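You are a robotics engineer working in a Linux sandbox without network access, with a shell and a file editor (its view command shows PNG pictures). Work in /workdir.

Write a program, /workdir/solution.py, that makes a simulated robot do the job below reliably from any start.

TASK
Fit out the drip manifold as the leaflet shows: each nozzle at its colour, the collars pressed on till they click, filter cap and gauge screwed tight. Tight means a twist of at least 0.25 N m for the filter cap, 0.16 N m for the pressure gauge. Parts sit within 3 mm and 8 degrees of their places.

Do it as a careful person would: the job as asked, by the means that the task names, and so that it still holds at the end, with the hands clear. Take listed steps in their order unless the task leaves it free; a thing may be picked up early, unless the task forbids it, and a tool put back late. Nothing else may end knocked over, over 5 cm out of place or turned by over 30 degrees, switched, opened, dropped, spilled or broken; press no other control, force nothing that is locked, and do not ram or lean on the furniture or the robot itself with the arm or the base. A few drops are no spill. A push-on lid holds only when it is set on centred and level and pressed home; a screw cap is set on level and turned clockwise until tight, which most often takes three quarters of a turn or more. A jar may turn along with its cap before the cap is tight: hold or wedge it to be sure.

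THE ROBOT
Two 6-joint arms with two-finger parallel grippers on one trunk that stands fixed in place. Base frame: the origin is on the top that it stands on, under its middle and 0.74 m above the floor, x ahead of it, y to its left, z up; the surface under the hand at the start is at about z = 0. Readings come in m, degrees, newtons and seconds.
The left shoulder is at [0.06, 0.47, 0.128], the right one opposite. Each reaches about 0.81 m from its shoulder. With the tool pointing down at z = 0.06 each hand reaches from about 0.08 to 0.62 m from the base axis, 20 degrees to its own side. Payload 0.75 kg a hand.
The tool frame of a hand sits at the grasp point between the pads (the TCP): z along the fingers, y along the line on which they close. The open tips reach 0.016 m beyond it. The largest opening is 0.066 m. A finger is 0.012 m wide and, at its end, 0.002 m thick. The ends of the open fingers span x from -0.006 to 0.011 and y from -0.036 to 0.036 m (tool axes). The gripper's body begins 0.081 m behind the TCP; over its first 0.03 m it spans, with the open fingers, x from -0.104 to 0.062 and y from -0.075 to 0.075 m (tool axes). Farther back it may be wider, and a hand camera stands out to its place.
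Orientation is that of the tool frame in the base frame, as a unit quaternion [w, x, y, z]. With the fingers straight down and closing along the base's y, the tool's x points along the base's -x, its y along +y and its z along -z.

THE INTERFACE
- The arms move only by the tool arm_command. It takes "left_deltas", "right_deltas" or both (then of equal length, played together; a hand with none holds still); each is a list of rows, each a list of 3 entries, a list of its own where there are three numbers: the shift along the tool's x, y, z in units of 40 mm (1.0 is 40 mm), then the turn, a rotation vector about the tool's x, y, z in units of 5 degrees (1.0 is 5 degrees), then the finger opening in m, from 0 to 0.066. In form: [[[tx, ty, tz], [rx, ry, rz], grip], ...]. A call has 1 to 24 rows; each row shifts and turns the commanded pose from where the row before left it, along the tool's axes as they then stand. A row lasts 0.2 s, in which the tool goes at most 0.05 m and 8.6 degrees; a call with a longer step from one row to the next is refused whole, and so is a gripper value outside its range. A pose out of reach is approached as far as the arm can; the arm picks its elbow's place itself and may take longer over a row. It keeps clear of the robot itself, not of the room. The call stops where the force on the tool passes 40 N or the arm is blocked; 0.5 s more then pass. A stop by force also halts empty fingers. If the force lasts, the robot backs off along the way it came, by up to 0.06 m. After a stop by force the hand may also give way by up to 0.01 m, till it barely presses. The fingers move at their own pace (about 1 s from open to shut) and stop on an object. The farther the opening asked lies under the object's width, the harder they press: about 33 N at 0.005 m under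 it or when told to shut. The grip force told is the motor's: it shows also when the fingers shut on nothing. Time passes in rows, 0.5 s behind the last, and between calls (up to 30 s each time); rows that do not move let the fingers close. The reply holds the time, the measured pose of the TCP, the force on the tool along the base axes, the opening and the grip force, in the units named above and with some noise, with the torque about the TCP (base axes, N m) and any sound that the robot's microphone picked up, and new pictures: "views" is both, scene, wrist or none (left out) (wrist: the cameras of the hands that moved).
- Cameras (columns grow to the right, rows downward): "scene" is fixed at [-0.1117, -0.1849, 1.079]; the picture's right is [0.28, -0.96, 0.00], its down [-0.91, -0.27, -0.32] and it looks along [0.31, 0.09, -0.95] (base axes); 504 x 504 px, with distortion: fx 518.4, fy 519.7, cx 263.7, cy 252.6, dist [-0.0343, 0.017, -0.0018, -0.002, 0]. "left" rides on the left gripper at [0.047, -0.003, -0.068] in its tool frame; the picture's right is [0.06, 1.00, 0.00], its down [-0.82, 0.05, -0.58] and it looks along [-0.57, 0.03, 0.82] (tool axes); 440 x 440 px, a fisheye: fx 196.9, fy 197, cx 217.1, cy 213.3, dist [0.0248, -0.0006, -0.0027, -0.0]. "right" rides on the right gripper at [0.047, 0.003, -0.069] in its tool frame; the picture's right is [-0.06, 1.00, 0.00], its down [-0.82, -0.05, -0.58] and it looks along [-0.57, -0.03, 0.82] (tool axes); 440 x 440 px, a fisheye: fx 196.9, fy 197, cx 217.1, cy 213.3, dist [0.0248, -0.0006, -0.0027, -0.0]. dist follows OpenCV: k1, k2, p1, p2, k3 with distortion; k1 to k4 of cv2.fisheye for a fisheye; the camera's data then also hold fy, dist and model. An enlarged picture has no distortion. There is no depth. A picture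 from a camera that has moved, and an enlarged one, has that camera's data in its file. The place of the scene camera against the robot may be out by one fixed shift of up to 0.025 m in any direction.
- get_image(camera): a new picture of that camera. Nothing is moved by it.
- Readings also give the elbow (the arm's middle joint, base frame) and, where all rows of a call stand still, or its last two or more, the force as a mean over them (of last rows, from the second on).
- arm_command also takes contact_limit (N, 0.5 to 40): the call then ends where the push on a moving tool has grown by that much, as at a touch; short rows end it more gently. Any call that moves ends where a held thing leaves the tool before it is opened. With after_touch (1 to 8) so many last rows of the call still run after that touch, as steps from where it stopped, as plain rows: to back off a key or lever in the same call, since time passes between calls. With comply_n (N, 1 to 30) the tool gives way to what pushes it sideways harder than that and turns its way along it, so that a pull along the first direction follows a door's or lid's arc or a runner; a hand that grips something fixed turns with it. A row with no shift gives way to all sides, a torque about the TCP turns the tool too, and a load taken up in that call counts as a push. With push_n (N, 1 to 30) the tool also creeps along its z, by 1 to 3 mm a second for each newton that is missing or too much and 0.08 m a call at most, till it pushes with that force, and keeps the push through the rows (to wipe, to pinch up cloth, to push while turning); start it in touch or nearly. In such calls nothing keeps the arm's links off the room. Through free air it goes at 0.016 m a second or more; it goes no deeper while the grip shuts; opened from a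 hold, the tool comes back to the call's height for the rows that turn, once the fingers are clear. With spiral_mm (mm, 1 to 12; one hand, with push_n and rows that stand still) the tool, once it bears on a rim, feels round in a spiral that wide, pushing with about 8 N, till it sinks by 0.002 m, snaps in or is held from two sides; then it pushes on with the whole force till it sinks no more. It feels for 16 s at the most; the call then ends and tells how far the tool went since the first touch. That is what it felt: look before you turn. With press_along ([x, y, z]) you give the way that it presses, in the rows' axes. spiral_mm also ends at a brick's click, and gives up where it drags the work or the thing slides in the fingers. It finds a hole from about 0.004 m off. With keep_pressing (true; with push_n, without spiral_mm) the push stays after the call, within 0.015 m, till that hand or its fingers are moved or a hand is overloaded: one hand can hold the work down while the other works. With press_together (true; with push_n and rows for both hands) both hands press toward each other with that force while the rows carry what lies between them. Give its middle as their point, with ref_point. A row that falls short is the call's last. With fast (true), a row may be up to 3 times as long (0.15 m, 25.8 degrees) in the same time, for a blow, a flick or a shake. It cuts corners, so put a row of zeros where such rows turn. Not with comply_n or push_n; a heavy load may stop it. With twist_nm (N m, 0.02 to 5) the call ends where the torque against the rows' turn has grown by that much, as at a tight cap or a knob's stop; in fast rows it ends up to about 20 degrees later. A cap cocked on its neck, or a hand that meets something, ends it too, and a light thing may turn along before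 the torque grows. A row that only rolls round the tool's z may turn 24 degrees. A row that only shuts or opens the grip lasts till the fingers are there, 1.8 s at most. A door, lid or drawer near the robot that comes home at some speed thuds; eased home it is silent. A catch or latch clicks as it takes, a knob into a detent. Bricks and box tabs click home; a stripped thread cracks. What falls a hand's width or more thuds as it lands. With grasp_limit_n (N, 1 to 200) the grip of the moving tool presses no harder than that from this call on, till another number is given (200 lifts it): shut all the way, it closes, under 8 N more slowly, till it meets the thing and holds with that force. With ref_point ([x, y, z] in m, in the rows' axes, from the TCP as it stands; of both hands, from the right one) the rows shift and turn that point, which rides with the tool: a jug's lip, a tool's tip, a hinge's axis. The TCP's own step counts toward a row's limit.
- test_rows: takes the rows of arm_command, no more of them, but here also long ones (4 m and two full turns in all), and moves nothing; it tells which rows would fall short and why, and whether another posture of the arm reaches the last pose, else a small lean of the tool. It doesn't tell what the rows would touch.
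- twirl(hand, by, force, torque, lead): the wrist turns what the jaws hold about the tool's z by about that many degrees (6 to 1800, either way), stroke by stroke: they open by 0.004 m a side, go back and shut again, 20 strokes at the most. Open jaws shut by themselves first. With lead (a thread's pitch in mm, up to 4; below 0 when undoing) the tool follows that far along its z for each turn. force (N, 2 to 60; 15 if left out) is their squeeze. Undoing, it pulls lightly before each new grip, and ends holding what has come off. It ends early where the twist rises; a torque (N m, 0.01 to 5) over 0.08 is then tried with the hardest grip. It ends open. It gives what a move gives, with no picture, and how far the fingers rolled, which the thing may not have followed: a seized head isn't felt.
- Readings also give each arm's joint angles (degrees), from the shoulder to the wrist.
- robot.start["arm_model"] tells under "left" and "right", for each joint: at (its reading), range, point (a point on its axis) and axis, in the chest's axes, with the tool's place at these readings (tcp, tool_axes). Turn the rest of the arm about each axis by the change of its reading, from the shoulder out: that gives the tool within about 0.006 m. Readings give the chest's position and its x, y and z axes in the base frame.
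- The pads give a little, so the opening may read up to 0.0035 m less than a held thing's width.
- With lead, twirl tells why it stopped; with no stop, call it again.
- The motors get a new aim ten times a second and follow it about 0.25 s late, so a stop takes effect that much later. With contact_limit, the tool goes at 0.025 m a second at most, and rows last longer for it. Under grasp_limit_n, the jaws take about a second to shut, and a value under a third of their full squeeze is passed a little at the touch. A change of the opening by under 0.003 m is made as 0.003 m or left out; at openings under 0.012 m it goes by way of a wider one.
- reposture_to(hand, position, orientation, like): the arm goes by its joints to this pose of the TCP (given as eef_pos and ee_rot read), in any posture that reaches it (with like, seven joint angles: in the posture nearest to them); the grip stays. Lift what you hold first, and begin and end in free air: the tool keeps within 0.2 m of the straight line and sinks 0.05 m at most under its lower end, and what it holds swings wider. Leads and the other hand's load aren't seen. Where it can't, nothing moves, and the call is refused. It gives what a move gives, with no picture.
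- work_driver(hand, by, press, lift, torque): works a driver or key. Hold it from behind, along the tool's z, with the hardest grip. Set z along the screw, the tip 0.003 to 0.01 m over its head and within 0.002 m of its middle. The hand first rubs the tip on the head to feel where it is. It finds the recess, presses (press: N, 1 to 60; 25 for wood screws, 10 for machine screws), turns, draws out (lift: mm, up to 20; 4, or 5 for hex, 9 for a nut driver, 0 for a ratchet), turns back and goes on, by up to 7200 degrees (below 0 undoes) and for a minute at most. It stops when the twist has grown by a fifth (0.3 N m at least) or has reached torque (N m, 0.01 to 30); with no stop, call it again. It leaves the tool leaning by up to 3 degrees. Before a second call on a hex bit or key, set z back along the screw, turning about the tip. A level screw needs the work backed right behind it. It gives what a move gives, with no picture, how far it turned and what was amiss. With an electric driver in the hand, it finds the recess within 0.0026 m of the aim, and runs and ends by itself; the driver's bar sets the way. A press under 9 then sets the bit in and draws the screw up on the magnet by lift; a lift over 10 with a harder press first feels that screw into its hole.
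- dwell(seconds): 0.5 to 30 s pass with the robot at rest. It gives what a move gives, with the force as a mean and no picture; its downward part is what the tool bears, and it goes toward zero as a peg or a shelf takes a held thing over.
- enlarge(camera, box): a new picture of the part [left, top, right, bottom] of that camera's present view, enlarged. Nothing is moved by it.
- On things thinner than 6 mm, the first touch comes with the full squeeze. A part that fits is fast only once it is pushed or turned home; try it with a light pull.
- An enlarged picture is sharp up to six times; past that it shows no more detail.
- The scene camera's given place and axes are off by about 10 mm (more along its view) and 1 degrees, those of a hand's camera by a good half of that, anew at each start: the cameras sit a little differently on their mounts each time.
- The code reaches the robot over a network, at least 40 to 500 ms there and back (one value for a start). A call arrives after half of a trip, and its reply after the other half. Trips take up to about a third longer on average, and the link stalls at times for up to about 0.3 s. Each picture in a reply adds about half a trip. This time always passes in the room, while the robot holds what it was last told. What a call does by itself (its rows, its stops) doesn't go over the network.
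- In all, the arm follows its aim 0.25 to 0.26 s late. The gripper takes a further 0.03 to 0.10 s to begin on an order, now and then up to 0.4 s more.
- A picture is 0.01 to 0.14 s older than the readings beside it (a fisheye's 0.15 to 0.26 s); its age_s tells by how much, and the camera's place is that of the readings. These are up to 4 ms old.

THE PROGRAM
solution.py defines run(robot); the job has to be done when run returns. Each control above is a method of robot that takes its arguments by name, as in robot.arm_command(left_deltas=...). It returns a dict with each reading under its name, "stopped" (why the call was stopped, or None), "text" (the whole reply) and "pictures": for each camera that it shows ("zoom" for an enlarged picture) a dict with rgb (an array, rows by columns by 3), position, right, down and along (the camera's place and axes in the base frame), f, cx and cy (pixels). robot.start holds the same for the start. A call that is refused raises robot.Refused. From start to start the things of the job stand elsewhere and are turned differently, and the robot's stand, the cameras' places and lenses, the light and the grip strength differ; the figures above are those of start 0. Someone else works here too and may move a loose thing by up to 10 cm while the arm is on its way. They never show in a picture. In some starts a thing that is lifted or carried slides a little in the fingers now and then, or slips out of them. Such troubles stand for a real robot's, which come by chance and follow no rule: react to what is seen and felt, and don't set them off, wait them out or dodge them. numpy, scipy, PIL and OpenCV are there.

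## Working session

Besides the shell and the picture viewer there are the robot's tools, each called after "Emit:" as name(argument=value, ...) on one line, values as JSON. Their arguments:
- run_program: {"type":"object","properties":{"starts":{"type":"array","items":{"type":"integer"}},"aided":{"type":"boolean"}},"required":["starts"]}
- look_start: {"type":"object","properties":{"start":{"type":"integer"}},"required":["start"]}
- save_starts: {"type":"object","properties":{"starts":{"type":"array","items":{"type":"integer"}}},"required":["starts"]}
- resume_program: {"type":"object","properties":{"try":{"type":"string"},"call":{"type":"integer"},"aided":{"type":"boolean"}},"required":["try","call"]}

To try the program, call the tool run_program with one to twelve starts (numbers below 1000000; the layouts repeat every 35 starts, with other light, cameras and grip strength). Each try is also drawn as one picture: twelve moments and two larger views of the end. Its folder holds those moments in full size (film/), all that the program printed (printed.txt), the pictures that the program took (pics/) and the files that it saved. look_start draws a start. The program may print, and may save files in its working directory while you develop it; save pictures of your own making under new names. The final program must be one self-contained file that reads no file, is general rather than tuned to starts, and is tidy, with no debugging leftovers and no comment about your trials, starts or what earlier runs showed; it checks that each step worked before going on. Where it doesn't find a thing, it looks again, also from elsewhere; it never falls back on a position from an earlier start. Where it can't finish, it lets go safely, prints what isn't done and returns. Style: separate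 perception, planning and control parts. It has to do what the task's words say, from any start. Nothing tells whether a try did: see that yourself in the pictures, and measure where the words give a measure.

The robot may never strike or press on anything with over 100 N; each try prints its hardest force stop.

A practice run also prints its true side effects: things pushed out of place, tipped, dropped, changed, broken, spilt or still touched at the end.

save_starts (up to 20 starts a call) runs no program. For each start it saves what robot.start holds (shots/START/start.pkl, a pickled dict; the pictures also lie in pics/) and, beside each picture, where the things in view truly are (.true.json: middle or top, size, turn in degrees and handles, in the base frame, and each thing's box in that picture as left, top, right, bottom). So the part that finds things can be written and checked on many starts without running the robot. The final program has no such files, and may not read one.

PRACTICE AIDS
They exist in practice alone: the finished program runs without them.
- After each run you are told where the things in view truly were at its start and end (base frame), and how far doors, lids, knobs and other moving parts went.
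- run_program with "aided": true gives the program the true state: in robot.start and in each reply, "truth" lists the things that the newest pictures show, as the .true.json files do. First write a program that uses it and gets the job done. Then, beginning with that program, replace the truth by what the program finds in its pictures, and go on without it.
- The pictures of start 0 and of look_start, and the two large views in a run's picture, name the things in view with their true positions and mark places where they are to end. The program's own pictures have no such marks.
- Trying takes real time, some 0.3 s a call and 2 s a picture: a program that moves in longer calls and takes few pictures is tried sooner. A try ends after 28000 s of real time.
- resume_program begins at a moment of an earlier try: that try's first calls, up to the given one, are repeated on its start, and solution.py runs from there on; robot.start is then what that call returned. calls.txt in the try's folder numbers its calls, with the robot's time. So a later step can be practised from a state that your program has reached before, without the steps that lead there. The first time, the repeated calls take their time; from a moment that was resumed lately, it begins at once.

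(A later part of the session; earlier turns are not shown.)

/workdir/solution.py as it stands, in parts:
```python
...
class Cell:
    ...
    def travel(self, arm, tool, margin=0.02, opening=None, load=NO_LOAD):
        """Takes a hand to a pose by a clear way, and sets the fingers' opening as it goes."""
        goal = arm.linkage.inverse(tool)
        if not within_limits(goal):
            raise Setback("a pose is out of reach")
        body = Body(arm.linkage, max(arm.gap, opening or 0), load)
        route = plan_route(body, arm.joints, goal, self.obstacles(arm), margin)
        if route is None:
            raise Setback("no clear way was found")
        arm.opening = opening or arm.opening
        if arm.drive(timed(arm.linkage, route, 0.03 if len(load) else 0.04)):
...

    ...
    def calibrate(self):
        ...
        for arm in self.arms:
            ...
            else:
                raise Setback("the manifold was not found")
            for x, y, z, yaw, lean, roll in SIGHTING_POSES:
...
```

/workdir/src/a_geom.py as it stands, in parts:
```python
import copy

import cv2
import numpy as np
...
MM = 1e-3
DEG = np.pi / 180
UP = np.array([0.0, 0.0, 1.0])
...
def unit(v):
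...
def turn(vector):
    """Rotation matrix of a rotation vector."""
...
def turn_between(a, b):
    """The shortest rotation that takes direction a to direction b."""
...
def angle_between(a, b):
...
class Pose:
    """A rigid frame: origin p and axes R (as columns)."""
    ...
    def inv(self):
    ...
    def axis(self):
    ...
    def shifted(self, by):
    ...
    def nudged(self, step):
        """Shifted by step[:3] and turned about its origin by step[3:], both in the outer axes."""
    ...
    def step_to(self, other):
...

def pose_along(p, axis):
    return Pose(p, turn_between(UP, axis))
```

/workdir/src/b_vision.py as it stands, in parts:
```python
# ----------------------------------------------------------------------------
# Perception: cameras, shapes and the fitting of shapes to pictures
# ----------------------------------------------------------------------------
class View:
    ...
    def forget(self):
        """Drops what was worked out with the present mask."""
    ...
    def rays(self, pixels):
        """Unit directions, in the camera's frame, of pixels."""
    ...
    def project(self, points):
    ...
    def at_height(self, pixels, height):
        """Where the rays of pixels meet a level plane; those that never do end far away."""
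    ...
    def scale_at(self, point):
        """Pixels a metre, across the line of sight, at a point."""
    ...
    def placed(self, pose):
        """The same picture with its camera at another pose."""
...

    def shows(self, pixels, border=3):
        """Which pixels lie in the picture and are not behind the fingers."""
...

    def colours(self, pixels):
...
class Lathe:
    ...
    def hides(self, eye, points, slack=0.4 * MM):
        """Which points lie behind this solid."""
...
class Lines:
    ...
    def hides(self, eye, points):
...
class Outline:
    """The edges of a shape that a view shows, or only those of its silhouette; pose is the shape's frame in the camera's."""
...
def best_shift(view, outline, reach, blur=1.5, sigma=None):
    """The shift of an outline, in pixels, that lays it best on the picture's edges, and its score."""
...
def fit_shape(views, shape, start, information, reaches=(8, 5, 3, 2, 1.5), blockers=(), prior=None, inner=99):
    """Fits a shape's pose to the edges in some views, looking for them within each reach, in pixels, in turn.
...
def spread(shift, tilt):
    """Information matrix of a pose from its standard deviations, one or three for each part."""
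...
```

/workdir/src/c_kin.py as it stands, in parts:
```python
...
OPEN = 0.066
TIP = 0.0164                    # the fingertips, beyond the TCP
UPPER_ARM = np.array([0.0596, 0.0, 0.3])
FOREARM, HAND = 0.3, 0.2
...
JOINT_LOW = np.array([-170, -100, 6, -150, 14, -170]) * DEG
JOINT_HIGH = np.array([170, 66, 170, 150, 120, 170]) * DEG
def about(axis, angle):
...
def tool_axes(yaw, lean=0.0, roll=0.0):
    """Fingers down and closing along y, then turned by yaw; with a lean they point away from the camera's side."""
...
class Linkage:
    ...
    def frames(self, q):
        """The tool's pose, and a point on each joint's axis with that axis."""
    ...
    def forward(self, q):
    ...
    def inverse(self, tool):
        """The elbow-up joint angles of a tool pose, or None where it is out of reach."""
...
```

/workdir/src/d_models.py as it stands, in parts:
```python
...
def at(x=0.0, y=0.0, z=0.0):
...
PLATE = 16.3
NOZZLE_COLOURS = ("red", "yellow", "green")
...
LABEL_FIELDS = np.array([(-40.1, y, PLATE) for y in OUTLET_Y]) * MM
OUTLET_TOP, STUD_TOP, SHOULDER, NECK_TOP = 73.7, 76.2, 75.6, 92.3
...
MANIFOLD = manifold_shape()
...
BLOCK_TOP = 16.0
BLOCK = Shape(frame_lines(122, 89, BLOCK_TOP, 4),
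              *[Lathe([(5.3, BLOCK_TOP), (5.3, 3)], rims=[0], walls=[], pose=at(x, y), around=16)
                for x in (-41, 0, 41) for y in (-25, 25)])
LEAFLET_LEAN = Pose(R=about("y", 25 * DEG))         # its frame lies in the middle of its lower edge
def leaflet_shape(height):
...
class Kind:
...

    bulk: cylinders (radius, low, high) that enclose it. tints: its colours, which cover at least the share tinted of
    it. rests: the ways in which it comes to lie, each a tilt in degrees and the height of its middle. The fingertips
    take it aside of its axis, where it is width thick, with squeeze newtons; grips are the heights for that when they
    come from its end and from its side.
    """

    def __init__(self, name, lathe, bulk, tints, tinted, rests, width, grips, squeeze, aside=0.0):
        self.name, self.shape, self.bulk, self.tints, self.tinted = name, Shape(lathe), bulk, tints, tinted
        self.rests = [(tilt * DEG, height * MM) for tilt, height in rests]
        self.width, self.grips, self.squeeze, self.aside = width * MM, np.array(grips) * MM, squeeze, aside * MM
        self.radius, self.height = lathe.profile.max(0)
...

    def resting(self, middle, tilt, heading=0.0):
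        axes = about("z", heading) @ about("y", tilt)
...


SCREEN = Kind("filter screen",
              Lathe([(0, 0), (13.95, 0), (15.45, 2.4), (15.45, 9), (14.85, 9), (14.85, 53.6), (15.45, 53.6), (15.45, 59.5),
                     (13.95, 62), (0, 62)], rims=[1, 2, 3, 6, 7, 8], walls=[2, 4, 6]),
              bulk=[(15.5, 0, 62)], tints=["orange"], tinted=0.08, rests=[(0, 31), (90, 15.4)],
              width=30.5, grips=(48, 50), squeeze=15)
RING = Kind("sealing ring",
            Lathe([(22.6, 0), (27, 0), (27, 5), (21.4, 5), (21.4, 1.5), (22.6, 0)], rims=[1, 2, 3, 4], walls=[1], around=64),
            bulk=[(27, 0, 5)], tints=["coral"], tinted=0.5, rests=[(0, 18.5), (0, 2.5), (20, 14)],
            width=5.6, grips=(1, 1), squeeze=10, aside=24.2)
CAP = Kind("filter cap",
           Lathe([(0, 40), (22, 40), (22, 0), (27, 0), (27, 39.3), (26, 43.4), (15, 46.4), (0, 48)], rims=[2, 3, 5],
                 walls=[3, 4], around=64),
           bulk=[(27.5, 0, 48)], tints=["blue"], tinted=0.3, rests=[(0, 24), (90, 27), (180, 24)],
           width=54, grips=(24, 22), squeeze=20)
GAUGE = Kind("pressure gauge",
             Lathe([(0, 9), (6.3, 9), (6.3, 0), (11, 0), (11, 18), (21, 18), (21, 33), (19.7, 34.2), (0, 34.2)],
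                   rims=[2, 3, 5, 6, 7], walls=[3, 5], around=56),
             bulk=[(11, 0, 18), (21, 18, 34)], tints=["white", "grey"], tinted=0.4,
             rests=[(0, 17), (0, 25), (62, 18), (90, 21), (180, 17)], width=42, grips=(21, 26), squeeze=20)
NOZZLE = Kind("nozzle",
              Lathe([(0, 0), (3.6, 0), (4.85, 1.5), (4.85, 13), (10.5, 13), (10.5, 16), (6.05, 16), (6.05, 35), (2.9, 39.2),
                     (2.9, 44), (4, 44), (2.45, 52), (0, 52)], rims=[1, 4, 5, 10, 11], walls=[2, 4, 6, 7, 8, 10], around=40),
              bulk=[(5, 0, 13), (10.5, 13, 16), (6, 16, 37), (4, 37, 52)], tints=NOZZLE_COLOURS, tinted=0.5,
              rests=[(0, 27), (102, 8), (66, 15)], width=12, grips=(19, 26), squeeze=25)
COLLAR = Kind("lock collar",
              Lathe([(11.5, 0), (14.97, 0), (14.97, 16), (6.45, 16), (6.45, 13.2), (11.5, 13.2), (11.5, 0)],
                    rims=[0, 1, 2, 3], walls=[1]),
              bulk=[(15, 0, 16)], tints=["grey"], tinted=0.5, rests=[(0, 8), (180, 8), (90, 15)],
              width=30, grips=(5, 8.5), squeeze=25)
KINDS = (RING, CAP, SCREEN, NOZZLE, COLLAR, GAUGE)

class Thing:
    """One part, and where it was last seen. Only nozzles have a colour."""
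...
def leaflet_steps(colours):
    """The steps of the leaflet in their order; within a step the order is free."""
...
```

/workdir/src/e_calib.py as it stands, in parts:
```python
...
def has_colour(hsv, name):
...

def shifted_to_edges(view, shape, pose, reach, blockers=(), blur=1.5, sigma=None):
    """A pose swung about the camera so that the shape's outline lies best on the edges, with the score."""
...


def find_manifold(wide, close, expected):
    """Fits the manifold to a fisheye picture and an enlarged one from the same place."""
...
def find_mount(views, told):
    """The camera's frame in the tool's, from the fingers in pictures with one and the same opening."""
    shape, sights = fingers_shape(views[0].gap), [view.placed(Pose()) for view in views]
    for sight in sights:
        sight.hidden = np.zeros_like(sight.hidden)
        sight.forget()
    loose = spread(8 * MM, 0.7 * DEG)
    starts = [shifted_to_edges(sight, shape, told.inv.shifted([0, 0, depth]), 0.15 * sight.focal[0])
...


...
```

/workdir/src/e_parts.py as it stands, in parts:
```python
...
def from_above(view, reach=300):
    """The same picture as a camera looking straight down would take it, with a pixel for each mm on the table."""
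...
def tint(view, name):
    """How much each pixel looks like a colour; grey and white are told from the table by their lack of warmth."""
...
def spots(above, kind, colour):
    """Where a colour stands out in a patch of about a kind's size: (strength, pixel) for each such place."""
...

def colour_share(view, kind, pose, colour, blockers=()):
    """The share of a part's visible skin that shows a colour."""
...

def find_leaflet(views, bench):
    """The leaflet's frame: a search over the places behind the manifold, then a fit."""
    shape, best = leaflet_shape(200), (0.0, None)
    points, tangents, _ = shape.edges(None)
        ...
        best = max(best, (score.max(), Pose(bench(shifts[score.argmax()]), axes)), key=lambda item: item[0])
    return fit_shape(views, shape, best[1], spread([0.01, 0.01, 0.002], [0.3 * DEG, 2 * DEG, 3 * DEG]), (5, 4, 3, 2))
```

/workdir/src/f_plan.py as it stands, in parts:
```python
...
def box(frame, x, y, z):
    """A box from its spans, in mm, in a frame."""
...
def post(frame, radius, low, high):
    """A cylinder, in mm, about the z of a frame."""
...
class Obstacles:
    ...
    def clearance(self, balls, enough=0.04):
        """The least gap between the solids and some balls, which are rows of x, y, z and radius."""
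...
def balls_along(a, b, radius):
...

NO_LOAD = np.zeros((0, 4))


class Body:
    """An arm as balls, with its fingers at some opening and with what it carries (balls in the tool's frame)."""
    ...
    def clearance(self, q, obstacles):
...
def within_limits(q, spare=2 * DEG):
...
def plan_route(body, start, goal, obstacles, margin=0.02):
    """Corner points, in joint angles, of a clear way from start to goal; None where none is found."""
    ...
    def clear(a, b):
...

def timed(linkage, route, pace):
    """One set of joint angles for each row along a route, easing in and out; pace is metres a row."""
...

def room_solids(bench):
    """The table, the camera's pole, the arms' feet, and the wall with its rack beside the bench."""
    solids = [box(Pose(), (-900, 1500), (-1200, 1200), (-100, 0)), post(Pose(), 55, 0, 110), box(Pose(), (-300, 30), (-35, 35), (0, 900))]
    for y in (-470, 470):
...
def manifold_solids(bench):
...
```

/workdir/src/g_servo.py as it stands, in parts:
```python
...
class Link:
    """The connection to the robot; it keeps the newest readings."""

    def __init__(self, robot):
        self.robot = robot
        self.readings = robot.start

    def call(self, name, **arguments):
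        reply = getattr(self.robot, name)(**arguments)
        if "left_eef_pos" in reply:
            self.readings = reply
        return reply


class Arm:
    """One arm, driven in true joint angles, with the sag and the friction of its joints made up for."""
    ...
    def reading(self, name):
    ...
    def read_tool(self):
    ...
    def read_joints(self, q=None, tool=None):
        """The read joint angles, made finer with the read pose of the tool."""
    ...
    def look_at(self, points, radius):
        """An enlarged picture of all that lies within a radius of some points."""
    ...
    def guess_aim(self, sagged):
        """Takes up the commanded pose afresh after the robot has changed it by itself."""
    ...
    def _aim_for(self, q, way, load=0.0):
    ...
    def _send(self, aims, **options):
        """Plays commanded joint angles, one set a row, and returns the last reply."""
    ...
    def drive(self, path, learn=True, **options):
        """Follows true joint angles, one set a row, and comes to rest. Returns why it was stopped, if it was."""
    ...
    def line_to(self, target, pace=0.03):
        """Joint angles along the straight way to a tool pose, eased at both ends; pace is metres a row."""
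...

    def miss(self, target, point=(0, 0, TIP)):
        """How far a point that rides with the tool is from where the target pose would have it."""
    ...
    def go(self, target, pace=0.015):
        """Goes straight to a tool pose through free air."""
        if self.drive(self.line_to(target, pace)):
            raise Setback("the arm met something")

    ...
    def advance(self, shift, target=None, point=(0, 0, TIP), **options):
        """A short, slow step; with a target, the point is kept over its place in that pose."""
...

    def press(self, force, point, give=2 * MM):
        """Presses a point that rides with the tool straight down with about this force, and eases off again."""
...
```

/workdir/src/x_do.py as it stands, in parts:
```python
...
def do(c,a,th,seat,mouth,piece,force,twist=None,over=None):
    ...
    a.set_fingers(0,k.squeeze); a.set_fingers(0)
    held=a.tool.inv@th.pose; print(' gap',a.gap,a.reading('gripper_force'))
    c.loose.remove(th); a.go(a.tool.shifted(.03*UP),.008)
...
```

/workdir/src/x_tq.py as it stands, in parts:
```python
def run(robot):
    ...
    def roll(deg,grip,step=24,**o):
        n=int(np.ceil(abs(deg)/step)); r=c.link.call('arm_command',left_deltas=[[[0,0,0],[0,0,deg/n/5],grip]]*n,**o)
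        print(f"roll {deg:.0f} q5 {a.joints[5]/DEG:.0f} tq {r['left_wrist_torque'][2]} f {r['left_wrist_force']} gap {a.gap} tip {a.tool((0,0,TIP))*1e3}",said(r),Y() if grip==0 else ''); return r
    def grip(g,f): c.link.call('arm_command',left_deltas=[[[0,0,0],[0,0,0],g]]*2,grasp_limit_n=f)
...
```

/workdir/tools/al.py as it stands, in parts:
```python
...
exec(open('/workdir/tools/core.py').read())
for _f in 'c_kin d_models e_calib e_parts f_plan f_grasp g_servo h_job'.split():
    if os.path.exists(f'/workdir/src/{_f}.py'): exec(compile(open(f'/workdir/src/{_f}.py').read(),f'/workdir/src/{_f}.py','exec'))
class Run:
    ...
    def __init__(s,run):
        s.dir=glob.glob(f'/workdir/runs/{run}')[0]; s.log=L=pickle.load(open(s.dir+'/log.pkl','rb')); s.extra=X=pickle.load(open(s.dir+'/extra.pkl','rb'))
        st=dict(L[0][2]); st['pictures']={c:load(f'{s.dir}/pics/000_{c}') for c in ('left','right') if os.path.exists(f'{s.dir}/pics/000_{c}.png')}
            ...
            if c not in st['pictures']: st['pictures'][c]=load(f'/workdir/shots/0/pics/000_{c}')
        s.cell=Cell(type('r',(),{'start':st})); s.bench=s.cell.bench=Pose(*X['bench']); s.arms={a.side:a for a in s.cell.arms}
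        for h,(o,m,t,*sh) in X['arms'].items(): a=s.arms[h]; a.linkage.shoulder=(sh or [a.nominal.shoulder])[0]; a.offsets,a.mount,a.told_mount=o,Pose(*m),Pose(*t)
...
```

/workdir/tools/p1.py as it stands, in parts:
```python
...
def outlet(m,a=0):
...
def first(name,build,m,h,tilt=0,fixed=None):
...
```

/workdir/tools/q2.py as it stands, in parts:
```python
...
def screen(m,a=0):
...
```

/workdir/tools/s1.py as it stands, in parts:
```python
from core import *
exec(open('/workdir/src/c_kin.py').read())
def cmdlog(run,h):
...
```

```bash
cd /workdir && python - <<'E'
s=open('src/a_geom.py').read()
s=s.replace("import copy\n","import copy\nfrom collections import Counter\n")
s=s.replace('''def pose_along(p, axis):
    return Pose(p, turn_between(UP, axis))
''','''def pose_along(p, axis):
    return Pose(p, turn_between(UP, axis))


def aligned(pose, y):
    """The same origin and z, with y as near as can be to a direction: the spin of a round part means nothing."""
    x = unit(np.cross(y, pose.axis))
    return Pose(pose.p, np.c_[x, np.cross(pose.axis, x), pose.axis])


def level_distance(a, b):
    return float(np.hypot(*np.subtract(a, b)[:2]))
''')
open('src/a_geom.py','w').write(s)

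s=open('src/e_calib.py').read()
s=s.replace('''def shifted_to_edges(''','''def label_colours(views, bench):
    """The colour that the label shows for each outlet."""
    patch = np.array([(x, y, 0) for x in np.linspace(-7, 7, 5) for y in np.linspace(-14, 14, 9)]) * MM
    votes = 0
    for view in views:
        pixels = view.project(bench(LABEL_FIELDS[:, None] + patch))
        hsv = cv2.remap(view.hsv, pixels.astype(np.float32), None, cv2.INTER_NEAREST)
        votes = votes + np.array([(has_colour(hsv, name) & view.shows(pixels)).sum(1) for name in NOZZLE_COLOURS])
    return [NOZZLE_COLOURS[i] for i in votes.argmax(0)]


def shifted_to_edges(''')
open('src/e_calib.py','w').write(s)

s=open('src/e_parts.py').read()
a=s.index('def colour_share'); b=s.index('def find_leaflet')
s=s[:a]+'''def colour_share(view, thing, blockers):
    """The share of a part's visible skin that shows its colours."""
    kind, pose = thing.kind, thing.pose
    points = kind.skin[~kind.shape.hides(pose.inv(view.pose.p), kind.skin)]
    for other, place in blockers:
        points = points[~other.hides(place.inv(view.pose.p), place.inv(pose(points)))]
    pixels = view.project(pose(points))
    pixels = pixels[view.shows(pixels)].round().astype(int)
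    tinted = np.max([tint(view, name) for name in kind.tints_of(thing.colour)], axis=0)
    return float(tinted[pixels[:, 1], pixels[:, 0]].mean()) if len(pixels) > 5 else 0.0


def best_fit(view, kind, guesses, reach, blockers=(), tries=3):
    """The best fit of a part from some guesses, each a pose and its information, which may be a reach off in the picture."""
    starts = []
    for guess, information in guesses:
        scale = view.scale_at(guess(kind.middle))
        swung, score = shifted_to_edges(view, kind.shape, guess, min(reach * scale, 120), blockers, max(1.5, round(scale / 2500)))
        shift, ray = swung(kind.middle) - guess(kind.middle), unit(swung(kind.middle) - view.pose.p)
        pull = information[:3, :3] @ ray
        starts.append((score, guess.shifted(shift - ray * (pull @ shift) / (pull @ ray)), guess, information))
    fits = [fit_shape([view], kind.shape, start, information, (11, 8, 5, 3, 2.5, 2), blockers, guess, inner)
            for _, start, guess, information in sorted(starts, key=lambda start: -start[0])[:tries] for inner in (2.5, 99)]
    return max(fits, key=lambda fit: fit.support * min(1, fit.count / 30))


def first_good_fit(view, kind, likely, others, reach, blockers):
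    """Fits the likely guesses, and the others only where those leave a doubt."""
    fit = best_fit(view, kind, likely, reach, blockers, 2)
    if fit.support < 0.7 and others:
        other = best_fit(view, kind, others, reach, blockers, 5)
        if other.support > fit.support + 0.04:
            return other
    return fit


def resting_guess(pose):
    level = abs(pose.axis[2]) > 0.997
    if level:
        pose = pose_along(pose.p, np.sign(pose.axis[2]) * UP)
    return pose, spread([0.02, 0.02, 0.0025 if level else 0.004], 0.7 * DEG if level else 10 * DEG)


def recognise(view, kind, colour, eye, point, floors, blockers, last=None):
    """The part that a close picture shows where the ray from eye saw its colour at a point, or None.

    floors: the heights of what it may rest on. last: its pose at the last look, if it has been seen before.
    """
    guesses = [resting_guess(kind.resting(eye + (point - eye) * (floor + height - eye[2]) / (point[2] - eye[2]), tilt, heading * DEG))
               for floor in floors for tilt, height in kind.rests for heading in range(0, 360, 15 if np.sin(tilt) > 0.1 else 360)]
    likely = [guess for guess in guesses if guess[0].axis[2] > 0.997] if last is None else [resting_guess(last)]
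    fit = first_good_fit(view, kind, likely, guesses, 0.018, blockers)
    thing = Thing(kind, fit.pose, colour)
    note("recognise", kind.name, fit.support, fit.count, colour_share(view, thing, blockers), thing.middle / MM, thing.tilt / DEG)  #DEV
    if fit.support < 0.52 or fit.count < 30 or colour_share(view, thing, blockers) < kind.tinted:
        return None
    if kind is SCREEN and thing.tilt > 120 * DEG:
        thing.pose = kind.resting(thing.middle, 0)
    return thing


def find_held(view, kind, taken):
    """The pose of a held part in the tool's frame, given how it was taken; None where it is not seen."""
    axes = np.kron(np.eye(2), view.tool.R)
    information = axes @ spread([4 * MM, 1.5 * MM, 4 * MM], np.array([3, 8, 3]) * DEG) @ axes.T
    pad = Pose(PAD)
    slid = [(view.tool @ pad @ Pose(R=about("y", angle * DEG)) @ pad.inv @ taken @ at(z=slide), information)
            for angle in range(-48, 49, 12) for slide in (-8, -4, 0, 4)]
    fit = first_good_fit(view, kind, [(view.tool @ taken, information)], slid, 0.004, ())
    note("held", fit.support, fit.count, taken.step_to(aligned(view.tool.inv @ fit.pose, [0, 1, 0])) / np.repeat([MM, DEG], 3))  #DEV
    return aligned(view.tool.inv @ fit.pose, [0, 1, 0]) if fit.support > 0.42 and fit.count > 25 else None


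def find_bench(view, bench, blockers):
    """The manifold's frame, shifted to agree with a close picture of a part of it."""
    fit = fit_shape([view], MANIFOLD, bench, spread([2 * MM, 2 * MM, 1 * MM], 0.01 * DEG), (14, 10, 7, 5, 3, 2), blockers)
    note("bench", fit.support, fit.count, (fit.pose.p - bench.p) / MM)  #DEV
    return fit.pose if fit.support > 0.35 and fit.count > 40 else bench


def find_on_seat(view, seat, bench, blockers):
    """The pose of a part that was left on its seat, at home or stuck above it; None where it is not seen there."""
    kind, information = seat.kind, spread([1.5 * MM, 1.5 * MM, 2.5 * MM], 4 * DEG)
    others = [seat.pose(bench, seat.home + rise * MM) for rise in (3, 6, 9, 13, 17, 22)]
    if kind in (RING, COLLAR):
        others += [kind.resting(seat.pose(bench, seat.home + rise * MM).p, tilt * DEG, heading * DEG)
                   for rise, tilt in ((12, 18), (20, 18), (7, 9)) for heading in range(0, 360, 30)]
    fit = first_good_fit(view, kind, [(seat.pose(bench, seat.home), information)], [(pose, information) for pose in others],
                         0.0015, blockers)
    note("on seat", fit.support, fit.count, seat.pose(bench, seat.home).step_to(fit.pose) / np.repeat([MM, DEG], 3))  #DEV
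    return fit.pose if fit.support > 0.42 and fit.count > 25 else None


def find_block(above):
    """The nozzle block's frame, or None where the view does not show it."""
    found = []
    for yaw in np.arange(0, 180, 4) * DEG:
        guess = Pose(above.pose.p * [1, 1, 0], about("z", yaw))
        outline = Outline(above.unmasked(), BLOCK, above.pose.inv @ guess)
        shift, score = best_shift(above, outline, 230, 2.0, 1000)
        middle = above.at_height(above.project(guess(UP * BLOCK_TOP * MM)) + shift, BLOCK_TOP * MM)
        found.append((score, Pose(middle * [1, 1, 0], guess.R)))
    flat = spread([0.01, 0.01, 0.001], [0.2 * DEG, 0.2 * DEG, 5 * DEG])
    fit = max((fit_shape([above], BLOCK, pose, flat, (4, 3, 2)) for _, pose in sorted(found, key=lambda item: -item[0])[:4]),
              key=lambda fit: fit.support)
    note("block", fit.support, fit.count, fit.pose.p / MM)  #DEV
    return fit.pose if fit.support > 0.48 and fit.count > 140 else None


'''+s[b:]
s=s.replace('''    """The leaflet's frame: a search over the places behind the manifold, then a fit."""''','''    """The leaflet's frame, by a search over the places behind the manifold and a fit; None where it is not seen."""''')
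s=s.replace('''    return fit_shape(views, shape, best[1], spread([0.01, 0.01, 0.002], [0.3 * DEG, 2 * DEG, 3 * DEG]), (5, 4, 3, 2))''',
'''    fit = fit_shape(views, shape, best[1], spread([0.01, 0.01, 0.002], [0.3 * DEG, 2 * DEG, 3 * DEG]), (5, 4, 3, 2))
    note("leaflet", fit.support, fit.count, bench.inv(fit.pose.p) / MM)  #DEV
    return Pose(fit.pose.p * [1, 1, 0], fit.pose.R) if fit.support > 0.35 else None''')
s=s.replace("shape, best = leaflet_shape(200), (0.0, None)","shape, best = leaflet_shape(200), (0.0, bench)")
open('src/e_parts.py','w').write(s)

s=open('src/b_vision.py').read()
s=s.replace('''    def shows(self''','''    def unmasked(self):
        """The same picture with the fingers counted in."""
        other = copy.copy(self)
        other.hidden = np.zeros_like(self.hidden)
        other.forget()
        return other

    def shows(self''')
open('src/b_vision.py','w').write(s)
s=open('src/e_calib.py').read()
s=s.replace('''[view.placed(Pose()) for view in views]
    for sight in sights:
        sight.hidden = np.zeros_like(sight.hidden)
        sight.forget()
''','''[view.placed(Pose()).unmasked() for view in views]
''')
open('src/e_calib.py','w').write(s)
s=open('src/d_models.py').read()
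s=s.replace('''    def resting(self''','''    def tints_of(self, colour):
        return [colour] if colour else self.tints

    def resting(self''')
open('src/d_models.py','w').write(s)
s=open('src/c_kin.py').read()
s=s.replace('''UPPER_ARM =''','''PAD = np.array([0.0032, 0.0, TIP])      # midway between the fingertips
UPPER_ARM =''',1)
open('src/c_kin.py','w').write(s)
E
cat > src/f_grasp.py <<'E'


# ----------------------------------------------------------------------------
# Planning: looks, grasps and ways of setting down
# ----------------------------------------------------------------------------

YAWS = np.arange(-180, 180, 10) * DEG
LEANS = np.r_[np.arange(-168, 181, 12)] * DEG        # of the tool against a part's axis


def posture_cost(q, last):
    """Stretched arms and joints near their ends are less exact, and long ways take time."""
    room = np.minimum(q - JOINT_LOW, JOINT_HIGH - q)
    return (np.maximum(0, 1 - room / (15 * DEG)).sum() + 2 * max(0, 1 - q[2] / (60 * DEG)) + 0.3 * abs(q[3])
            + 0.1 * np.abs(q - last).sum())


def slant_cost(angle):
    return (angle / (35 * DEG)) ** 2


def shun_cost(tool, shunned):
    """What has failed once is tried from another side the next time."""
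    return sum(3.0 for other in shunned
               if level_distance(tool.p, other.p) < 0.03 and np.linalg.norm(tool.step_to(other)[3:]) < 35 * DEG)


def rate_poses(body, tools, obstacles, last, least):
    """The cost of working at a row of tool poses, or None where one is out of reach or too close to something."""
    joints, gap = [body.linkage.inverse(tool) for tool in tools], 1.0
    if not all(within_limits(q, 4 * DEG) for q in joints) or np.ptp(joints, axis=0).max() > 0.8:
        return None
    for q in joints:
        gap = min(gap, body.clearance(q, obstacles))
        if gap < least:
            return None
    return posture_cost(joints[0], last) + 3 * max(0, 1 - gap / 0.012) ** 2


def cheapest(options):
    """The one of least cost among (cost, ...) tuples and Nones, or None."""
    return min(filter(None, options), key=lambda option: option[0], default=None)


def plan_look(linkage, mount, sight, point, distance, obstacles, last):
    """The tool pose, as (cost, pose), for a steep view with a point at some distance on a line of sight of its camera."""
    body, found = Body(linkage, OPEN), []
    for lean in np.array([-15, 0, 15, 30]) * DEG:
        for yaw in YAWS[::2]:
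            axes = tool_axes(yaw, lean)
            way = axes @ mount.R @ sight
            tool = Pose(point - distance * way - axes @ mount.p, axes)
            cost = rate_poses(body, [tool], obstacles, last, 0.025)
            if cost is not None:
                found.append((cost + 3 * angle_between(way, -UP), tool))
    return cheapest(found)


def load_balls(kind, held):
    """A part, at a pose in the tool's frame, as balls."""
    rim = np.array([(np.cos(a), np.sin(a), 0) for a in np.arange(10) * np.pi / 5])
    points = np.vstack([rim * radius + UP * z for radius, low, high in kind.bulk for z in (low, high)]) * MM
    return np.c_[held(points), np.zeros(len(points))]


def level_frame(pose):
    """A part's frame with a level y; one that stands nearly on end is taken to do so."""
    if abs(pose.axis[2]) > np.cos(5 * DEG):
        return pose_along(pose.p, np.sign(pose.axis[2]) * UP)
    return aligned(pose, np.cross(UP, pose.axis))


def grasp_pose(kind, yaw, lean):
    """The tool's pose in a part's frame. Parts that are screwed on lie on the tool's own axis."""
    pad = PAD * [0 if kind in SCREWED and lean == 0 else 1, 0, 1] + [0, kind.aside, -3.5 * MM * abs(np.sin(lean))]
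    from_end, from_side = kind.grips
    axes = tool_axes(yaw, lean)
    return Pose(UP * (from_side + (from_end - from_side) * np.cos(lean)) - axes @ pad, axes)


class Grasp:
    """The tool's pose in a part's level frame, the fingers' opening, and how far back they are clear of the part."""

    def __init__(self, pose, opening, back):
        self.pose, self.opening, self.back = pose, opening, back


def plan_grasp(linkage, thing, lean, obstacles, last, shunned):
    """The best grasp with a given lean, as (cost, Grasp), or None."""
    kind, frame, found = thing.kind, level_frame(thing.pose), []
    for spare in (0.014, 0.008):
        opening = min(kind.width + spare, OPEN)
        body = Body(linkage, opening)
        for yaw in YAWS:
            pose = grasp_pose(kind, yaw, lean)
            tool = frame @ pose
            if abs(tool.R[2, 1]) > 0.2 or tool.axis[2] > -0.3:
                continue
            back = TIP - pose.inv(kind.skin)[:, 2].min() + 0.008
            row = [tool, tool @ Pose(-back / 2 * UP), tool @ Pose(-(back + 0.015) * UP), tool.shifted(0.03 * UP)]
            cost = rate_poses(body, row, obstacles, last, 1.2 * MM)
            if cost is not None:
                cost += slant_cost(angle_between(tool.axis, -UP)) + 6 * abs(tool.R[2, 1]) + shun_cost(tool, shunned)
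                found.append((cost + 80 * (0.014 - spare), Grasp(pose, opening, back)))
    return cheapest(found)


class Goal:
    """Where a part may be put: any of some poses, come at from a rise above. For a screw the wrist needs room to turn."""

    def __init__(self, poses, rise, winding=False):
        self.poses, self.rise, self.winding = poses, rise, winding
        self.tilt = angle_between(poses[0].axis, UP)


def seat_goal(seat, bench):
    place = seat.pose(bench, seat.landing)
    return Goal([place @ Pose(R=about("z", yaw)) for yaw in YAWS], seat.gates[0] - seat.landing + 0.02, seat.twist is not None)


def table_goal(kind, spot, rest, headings=YAWS):
    tilt, height = rest
    poses = [kind.resting(spot + UP * height, tilt, heading) for heading in headings]
    return Goal(poses + [pose @ Pose(R=about("z", np.pi)) for pose in poses if tilt], 0.025)


def plan_placing(linkage, kind, held, goal, obstacles, last, shunned=()):
    """The best of a goal's poses for a held part, as (cost, pose), or None."""
    body, found = Body(linkage, min(kind.width + 0.008, OPEN)), []
    for pose in goal.poses:
        tool = pose @ held.inv
        if abs(tool.R[2, 1]) > 0.25:
            continue
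        row = [tool, tool.shifted(goal.rise / 2 * UP), tool.shifted((goal.rise + 0.01) * UP)]
        cost = rate_poses(body, row, obstacles, last, 0.8 * MM)
        if cost is not None and not (goal.winding and linkage.sign * linkage.inverse(tool)[5] > 0):
            found.append((cost + slant_cost(angle_between(tool.axis, -UP)) + shun_cost(tool, shunned), pose))
    return cheapest(found)


def plan_move(linkage, thing, goal, here, there, last, shunned):
    """The best grasp that lets a thing be taken among the obstacles here and put at a goal among those there."""
    def least(lean):
        return slant_cost(thing.tilt - abs(lean)) + slant_cost(goal.tilt - abs(lean))

    best = None
    for lean in [0.0] if goal.winding else sorted(LEANS, key=least):
        if max(abs(thing.tilt - abs(lean)), abs(goal.tilt - abs(lean))) > 86 * DEG or best and least(lean) + 1.5 > best[0]:
            continue
        grasp = plan_grasp(linkage, thing, lean, here, last, shunned)
        placing = grasp and plan_placing(linkage, thing.kind, grasp_pose(thing.kind, 0, lean).inv, goal, there, last)
        if placing:
            best = cheapest([best, (grasp[0] + placing[0], grasp[1])])
    return best
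E
sed -i 's/^KINDS = (RING, CAP, SCREEN, NOZZLE, COLLAR, GAUGE)/&\nSCREWED = (CAP, GAUGE)/' src/d_models.py
sed -i 's/np.r_\[np.arange(-168, 181, 12)\] \* DEG  /np.arange(-168, 181, 12) * DEG  /' src/f_grasp.py
```

```text
(no output)
```

```bash
cd /workdir && wc -l src/*.py && grep -n "^def \|^class " src/e_parts.py src/f_grasp.py
```

```text
   88 src/a_geom.py
  316 src/b_vision.py
   80 src/c_kin.py
   32 src/cam.py
  182 src/d_models.py
   34 src/dev.py
  141 src/e_calib.py
  166 src/e_parts.py
   34 src/explib.py
  154 src/f_grasp.py
  153 src/f_plan.py
  215 src/g_servo.py
  100 src/h_job.py
   57 src/x_do.py
   13 src/x_ring.py
   22 src/x_run.py
   17 src/x_tq.py
 1804 total
src/e_parts.py:7:def from_above(view, reach=300):
src/e_parts.py:18:def tint(view, name):
src/e_parts.py:30:def spots(above, kind, colour):
src/e_parts.py:41:def colour_share(view, thing, blockers):
src/e_parts.py:53:def best_fit(view, kind, guesses, reach, blockers=(), tries=3):
src/e_parts.py:67:def first_good_fit(view, kind, likely, others, reach, blockers):
src/e_parts.py:77:def resting_guess(pose):
src/e_parts.py:84:def recognise(view, kind, colour, eye, point, floors, blockers, last=None):
src/e_parts.py:102:def find_held(view, kind, taken):
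src/e_parts.py:114:def find_bench(view, bench, blockers):
src/e_parts.py:121:def find_on_seat(view, seat, bench, blockers):
src/e_parts.py:134:def find_block(above):
src/e_parts.py:150:def find_leaflet(views, bench):
src/f_grasp.py:11:def posture_cost(q, last):
src/f_grasp.py:18:def slant_cost(angle):
src/f_grasp.py:22:def shun_cost(tool, shunned):
src/f_grasp.py:28:def rate_poses(body, tools, obstacles, last, least):
src/f_grasp.py:40:def cheapest(options):
src/f_grasp.py:45:def plan_look(linkage, mount, sight, point, distance, obstacles, last):
src/f_grasp.py:59:def load_balls(kind, held):
src/f_grasp.py:66:def level_frame(pose):
src/f_grasp.py:73:def grasp_pose(kind, yaw, lean):
src/f_grasp.py:81:class Grasp:
src/f_grasp.py:88:def plan_grasp(linkage, thing, lean, obstacles, last, shunned):
src/f_grasp.py:108:class Goal:
src/f_grasp.py:116:def seat_goal(seat, bench):
src/f_grasp.py:121:def table_goal(kind, spot, rest, headings=YAWS):
src/f_grasp.py:127:def plan_placing(linkage, kind, held, goal, obstacles, last, shunned=()):
src/f_grasp.py:141:def plan_move(linkage, thing, goal, here, there, last, shunned):
```

```bash
cd /workdir && python - <<'E'
s=open('src/g_servo.py').read()
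s=s.replace('''    """The connection to the robot; it keeps the newest readings."""

    def __init__(self, robot):
        self.robot = robot
        self.readings = robot.start

    def call(self, name, **arguments):
        reply = getattr(self.robot, name)(**arguments)
        if "left_eef_pos" in reply:
            self.readings = reply
        return reply
''','''    """The connection to the robot; it keeps the newest readings and counts the clicks that were heard."""

    def __init__(self, robot):
        self.robot = robot
        self.readings = robot.start
        self.clicks = 0

    def call(self, name, **arguments):
        try:
            reply = getattr(self.robot, name)(**arguments)
        except self.robot.Refused as refusal:
            raise Setback(f"the robot refused a call ({refusal})") from refusal
        if "left_eef_pos" in reply:
            self.readings = reply
        self.clicks += any(sound in str(reply.get("heard")) for sound in ("snap", "click"))
        if reply.get("heard") or reply.get("stopped"): note("!!", reply.get("heard"), str(reply.get("stopped"))[:110])  #DEV
        return reply
''')
s=s.replace('''# ----------------------------------------------------------------------------
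# Control: driving the arms
# ----------------------------------------------------------------------------
''','''
# ----------------------------------------------------------------------------
# Control: driving the arms
# ----------------------------------------------------------------------------

class Setback(Exception):
    """A step did not go as planned; the job goes on with a fresh look."""

''')
a=s.index('    def press(self')
s=s[:a]+'''    def sink(self, target, gates, point=PAD):
        """Lowers a point that rides with the tool to its place in a target pose, centring it over each gate's height.

        It ends early where the hand is held up, and returns the height that is left.
        """
        floor = target(point)[2]
        for gate in gates:
            above = target.shifted((gate + 0.006 - floor) * UP)
            self.go(above, 0.008)
            self.centre(above, point, 0.5 * MM if gate == gates[-1] else 1 * MM)
        height, free, slow = -self.miss(target, point)[2], self.reading("wrist_force")[2], 0
        trace = []  #DEV
        while height > 0.8 * MM and slow < 3:
            step = min(0.004 if floor + height > gates[-1] - 0.006 else 0.007, height + 0.5 * MM)
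            stopped = self.advance(-step * UP, target, point, learn=floor + height - step > gates[-1])
            before, height = height, -self.miss(target, point)[2]
            trace.append(f"{height / MM:.1f}({np.hypot(*self.miss(target, point)[:2]) / MM:.1f},{self.reading('wrist_force')[2] - free:.0f})")  #DEV
            if stopped or before - height < 0.3 * step:
                slow += 3 if stopped or self.reading("wrist_force")[2] - free > 6 else 1
        note("sink", " ".join(trace))  #DEV
        return height

    def press(self, force, point, give=2 * MM):
        """Presses a point that rides with the tool straight down with about this force, and eases off again."""
        start, end = self.joints, self.line_to(self.tool.shifted(-give * UP))[-1]
        tool, centres, axes = self.linkage.frames(start)
        load = np.cross(axes, tool(point) - centres) @ (force / self.YIELD * UP)
        way = np.sign(end - start) * [0, 1, 1, 0, 1, 0]
        shares = np.r_[np.linspace(0, 1, int(force / 4) + 3), 1, 1]
        reply = self._send([self._aim_for(start + share * (end - start), way, share * load) for share in shares])
        note("press", force, self.reading("wrist_force"), self.tool(point) / MM)  #DEV
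        self._send([self._aim_for(self.joints, 0 * way, share * load) for share in (0.5, 0.15, 0.05) if not reply["stopped"] or share < 0.1])

    @property
    def roll_angle(self):
        """The wrist's roll, counted clockwise as seen along the fingers."""
        return self.linkage.sign * self.read_joints()[5]

    def roll(self, angle, **options):
        """Rolls the hand about its own axis. Returns why it was stopped, if it was."""
        count = int(np.ceil(abs(angle) / (23 * DEG)))
        rows = [[[0, 0, 0], [0, 0, float(angle / count / (5 * DEG))], self.opening]] * count
        stopped = self.link.call("arm_command", **{f"{self.side}_deltas": rows}, **options)["stopped"]
        self.aim = self.aim + np.r_[np.zeros(5), self.linkage.sign * angle]
        if stopped:
            self.guess_aim(sagged=False)
        return stopped

    def set_fingers(self, opening, force=200):
        """Opens or shuts the fingers and waits till they stand."""
        self.opening = float(np.clip(opening, 0, OPEN))
        for _ in range(4):
            before = self.gap
            self._send([self.aim] * 2, grasp_limit_n=force)
            if abs(self.gap - before) < 0.3 * MM or abs(self.gap - self.opening) < 1 * MM:
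                break

    def holds(self, kind):
        return self.opening == 0 and max(kind.width - 0.006, 0.0012) < self.gap < kind.width + 0.004
'''
s=s.replace('''    NUDGE = ''','''    YIELD = 0.7                                         # the share of a press that arrives at the fingers
    NUDGE = ''').replace('''* DEG

    YIELD''','''* DEG
    YIELD''')
s=s.replace("point=(0, 0, TIP)","point=PAD")
s=s.replace('''        if self.drive(self.line_to(target, pace)):
            raise Setback("the arm met something")''','''        stopped = self.drive(self.line_to(target, pace))
        if stopped:
            raise Setback(stopped)''')
open('src/g_servo.py','w').write(s)

s=open('src/f_plan.py').read()
s=s.replace('''def timed(''','''def plan_high_route(body, start, goal, obstacles, margin):
    """A clear way that rises above any loose part, seen or not, before it goes across."""
    linkage, stops = body.linkage, [start]
    if level_distance(linkage.forward(start).p, linkage.forward(goal).p) > 0.04:
        for q in (start, goal):
            tool = linkage.forward(q)
            rise = CRUISE - (tool(body.hand[:, :3])[:, 2] - body.hand[:, 3]).min()
            lifted = linkage.inverse(tool.shifted(rise * UP))
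            if rise > 0.005 and within_limits(lifted) and np.abs(lifted - q).max() < 1 and body.clearance(lifted, obstacles) > 0.008:
                stops.append(lifted)
    legs = [plan_route(body, a, b, obstacles, margin) for a, b in zip(stops, stops[1:] + [goal])]
    if any(leg is None for leg in legs):
        return plan_route(body, start, goal, obstacles, margin / 2)
    return [start] + [q for leg in legs for q in leg[1:]]


def timed(''')
s=s.replace('''

NO_LOAD = np.zeros((0, 4))
''','''NO_LOAD = np.zeros((0, 4))
CRUISE = 0.085                  # no loose part is as tall as this
''')
s=s.replace('''    """The table, the camera's pole, the arms' feet, and the wall with its rack beside the bench."""
    solids = [box(Pose(), (-900, 1500), (-1200, 1200), (-100, 0)), post(Pose(), 55, 0, 110), box''','''    """The camera's pole, the arms' feet, and the wall with its rack beside the bench."""
    solids = [post(Pose(), 55, 0, 110), box''')
s=s.replace('''def room_solids''','''TABLE = box(Pose(), (-900, 1500), (-1200, 1200), (-100, 0))


def room_solids''')
s+='''

def leaflet_solids(leaflet, bench):
    """The leaflet with its prop; till it has been seen, all the room where it may stand."""
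    frame, half = (leaflet, 214) if leaflet is not None else (bench @ at(170, 90), 290)
    return [box(frame @ LEAFLET_LEAN, (-3, 90), (-half, half), (0, 300)), box(frame, (40, 230), (-half, half), (0, 90))]


def thing_solids(things):
    return [post(thing.pose, *bulk) for thing in things for bulk in thing.kind.bulk]


def in_sight(eye, point, solids):
    """Whether the line from an eye to a point passes all the solids."""
    return Obstacles(solids).clearance(balls_along(0.85 * eye + 0.15 * point, point, 4 * MM)) > 0
'''
open('src/f_plan.py','w').write(s)
E
cat > src/h_job.py <<'E'


# ----------------------------------------------------------------------------
# The cell: two arms at a bench, and what is known to stand on it
# ----------------------------------------------------------------------------

WIDE = (122, 40, 312, 200)          # the part of a hand's picture that the fingers leave free
SIGHT = (217, 125)                  # a pixel in the middle of that part

# Where the left hand looks at the manifold from, in its frame: x, y, z in mm, then yaw, lean and roll in degrees.
SIGHTING_POSES = [(0, 60, 175, -60, 20, 0), (30, 200, 190, -100, 0, 0), (-40, 110, 160, -20, 25, 20),
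                  (40, 130, 165, -125, -10, -20), (-30, 230, 200, -80, -20, 15), (20, 150, 165, 30, -10, 0),
                  (-10, 100, 145, -50, 0, -15), (-30, 170, 200, -55, 15, 32)]

# The points of the table that a first and a second search look at, in the manifold's frame.
FIRST_SEARCH = [(-150, -80), (150, -80), (150, -340), (-130, -320), (-150, 200), (130, 200), (150, 460), (-150, 460)]
SECOND_SEARCH = [(0, 50), (0, -130), (-220, -20), (-200, -240), (-30, -420), (90, -230), (240, -260), (200, -450),
                 (0, 230), (110, 90), (-220, 130), (-230, 340), (-60, 380), (0, 560), (200, 380), (220, 540)]


class Cell:
    def __init__(self, robot):
        self.link = Link(robot)
        self.arms = (Arm(self.link, "left"), Arm(self.link, "right"))
        self.active = None                  # the arm that is at work; the other one is parked
        self.bench = self.leaflet = self.block = None       # the frames of the manifold, the leaflet and the nozzle block
        self.loose, self.fitted = [], []
        self.ring_board = []                # the room round the ring's holder, where nothing is to be set down

    # What is in the way

    def furniture(self):
        return room_solids(self.bench) + ([] if self.bench is None else leaflet_solids(self.leaflet, self.bench))

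    def holders(self):
        return (([] if self.bench is None else manifold_solids(self.bench))
                + ([] if self.block is None else [box(self.block, (-62, 62), (-45, 45), (0, BLOCK_TOP))]))

    def obstacles(self, arm, without=()):
        other = self.arms[arm is self.arms[0]]
        tool, (_, _, elbow, wrist, _, _), _ = other.linkage.frames(other.linkage.inverse(self.parking(other)))
        parked = [post(tool, 110, -210, -55), post(tool, 60, -60, 20), post(pose_along(elbow, wrist - elbow), 50, -30, 330)]
        things = [thing for thing in self.loose + self.fitted if thing not in without]
        return Obstacles([TABLE] + parked + self.furniture() + self.holders() + thing_solids(things))

    def blockers(self, point, without=()):
        """The shapes, with their poses, that may hide something at a point."""
        things = [thing for thing in self.loose + self.fitted if thing not in without and level_distance(thing.middle, point) < 0.12]
        return [(MANIFOLD, self.bench)] * bool(abs(self.bench.inv(point)[0]) < 0.13) + [(thing.kind.shape, thing.pose) for thing in things]

    def floors(self, point):
        """The heights on which a part at a point may rest."""
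        near = Obstacles(self.holders()).clearance(np.array([[*point[:2], 0.008, 0.0]])) < 0.015
        return [0.0, PLATE * MM] if near else [0.0]

    def free_spots(self, near):
        """Some bare places on the table, those nearest to a point first."""
        obstacles = Obstacles(self.furniture() + self.holders() + thing_solids(self.loose) + self.ring_board)
        grid = [self.bench(at(x, y).p) for x in range(-200, 200, 20) for y in range(-400, 500, 20)]
        found = []
        for spot in sorted(grid, key=lambda spot: level_distance(spot, near)):
            if (len(found) < 4 and all(level_distance(spot, other) > 0.09 for other in found)
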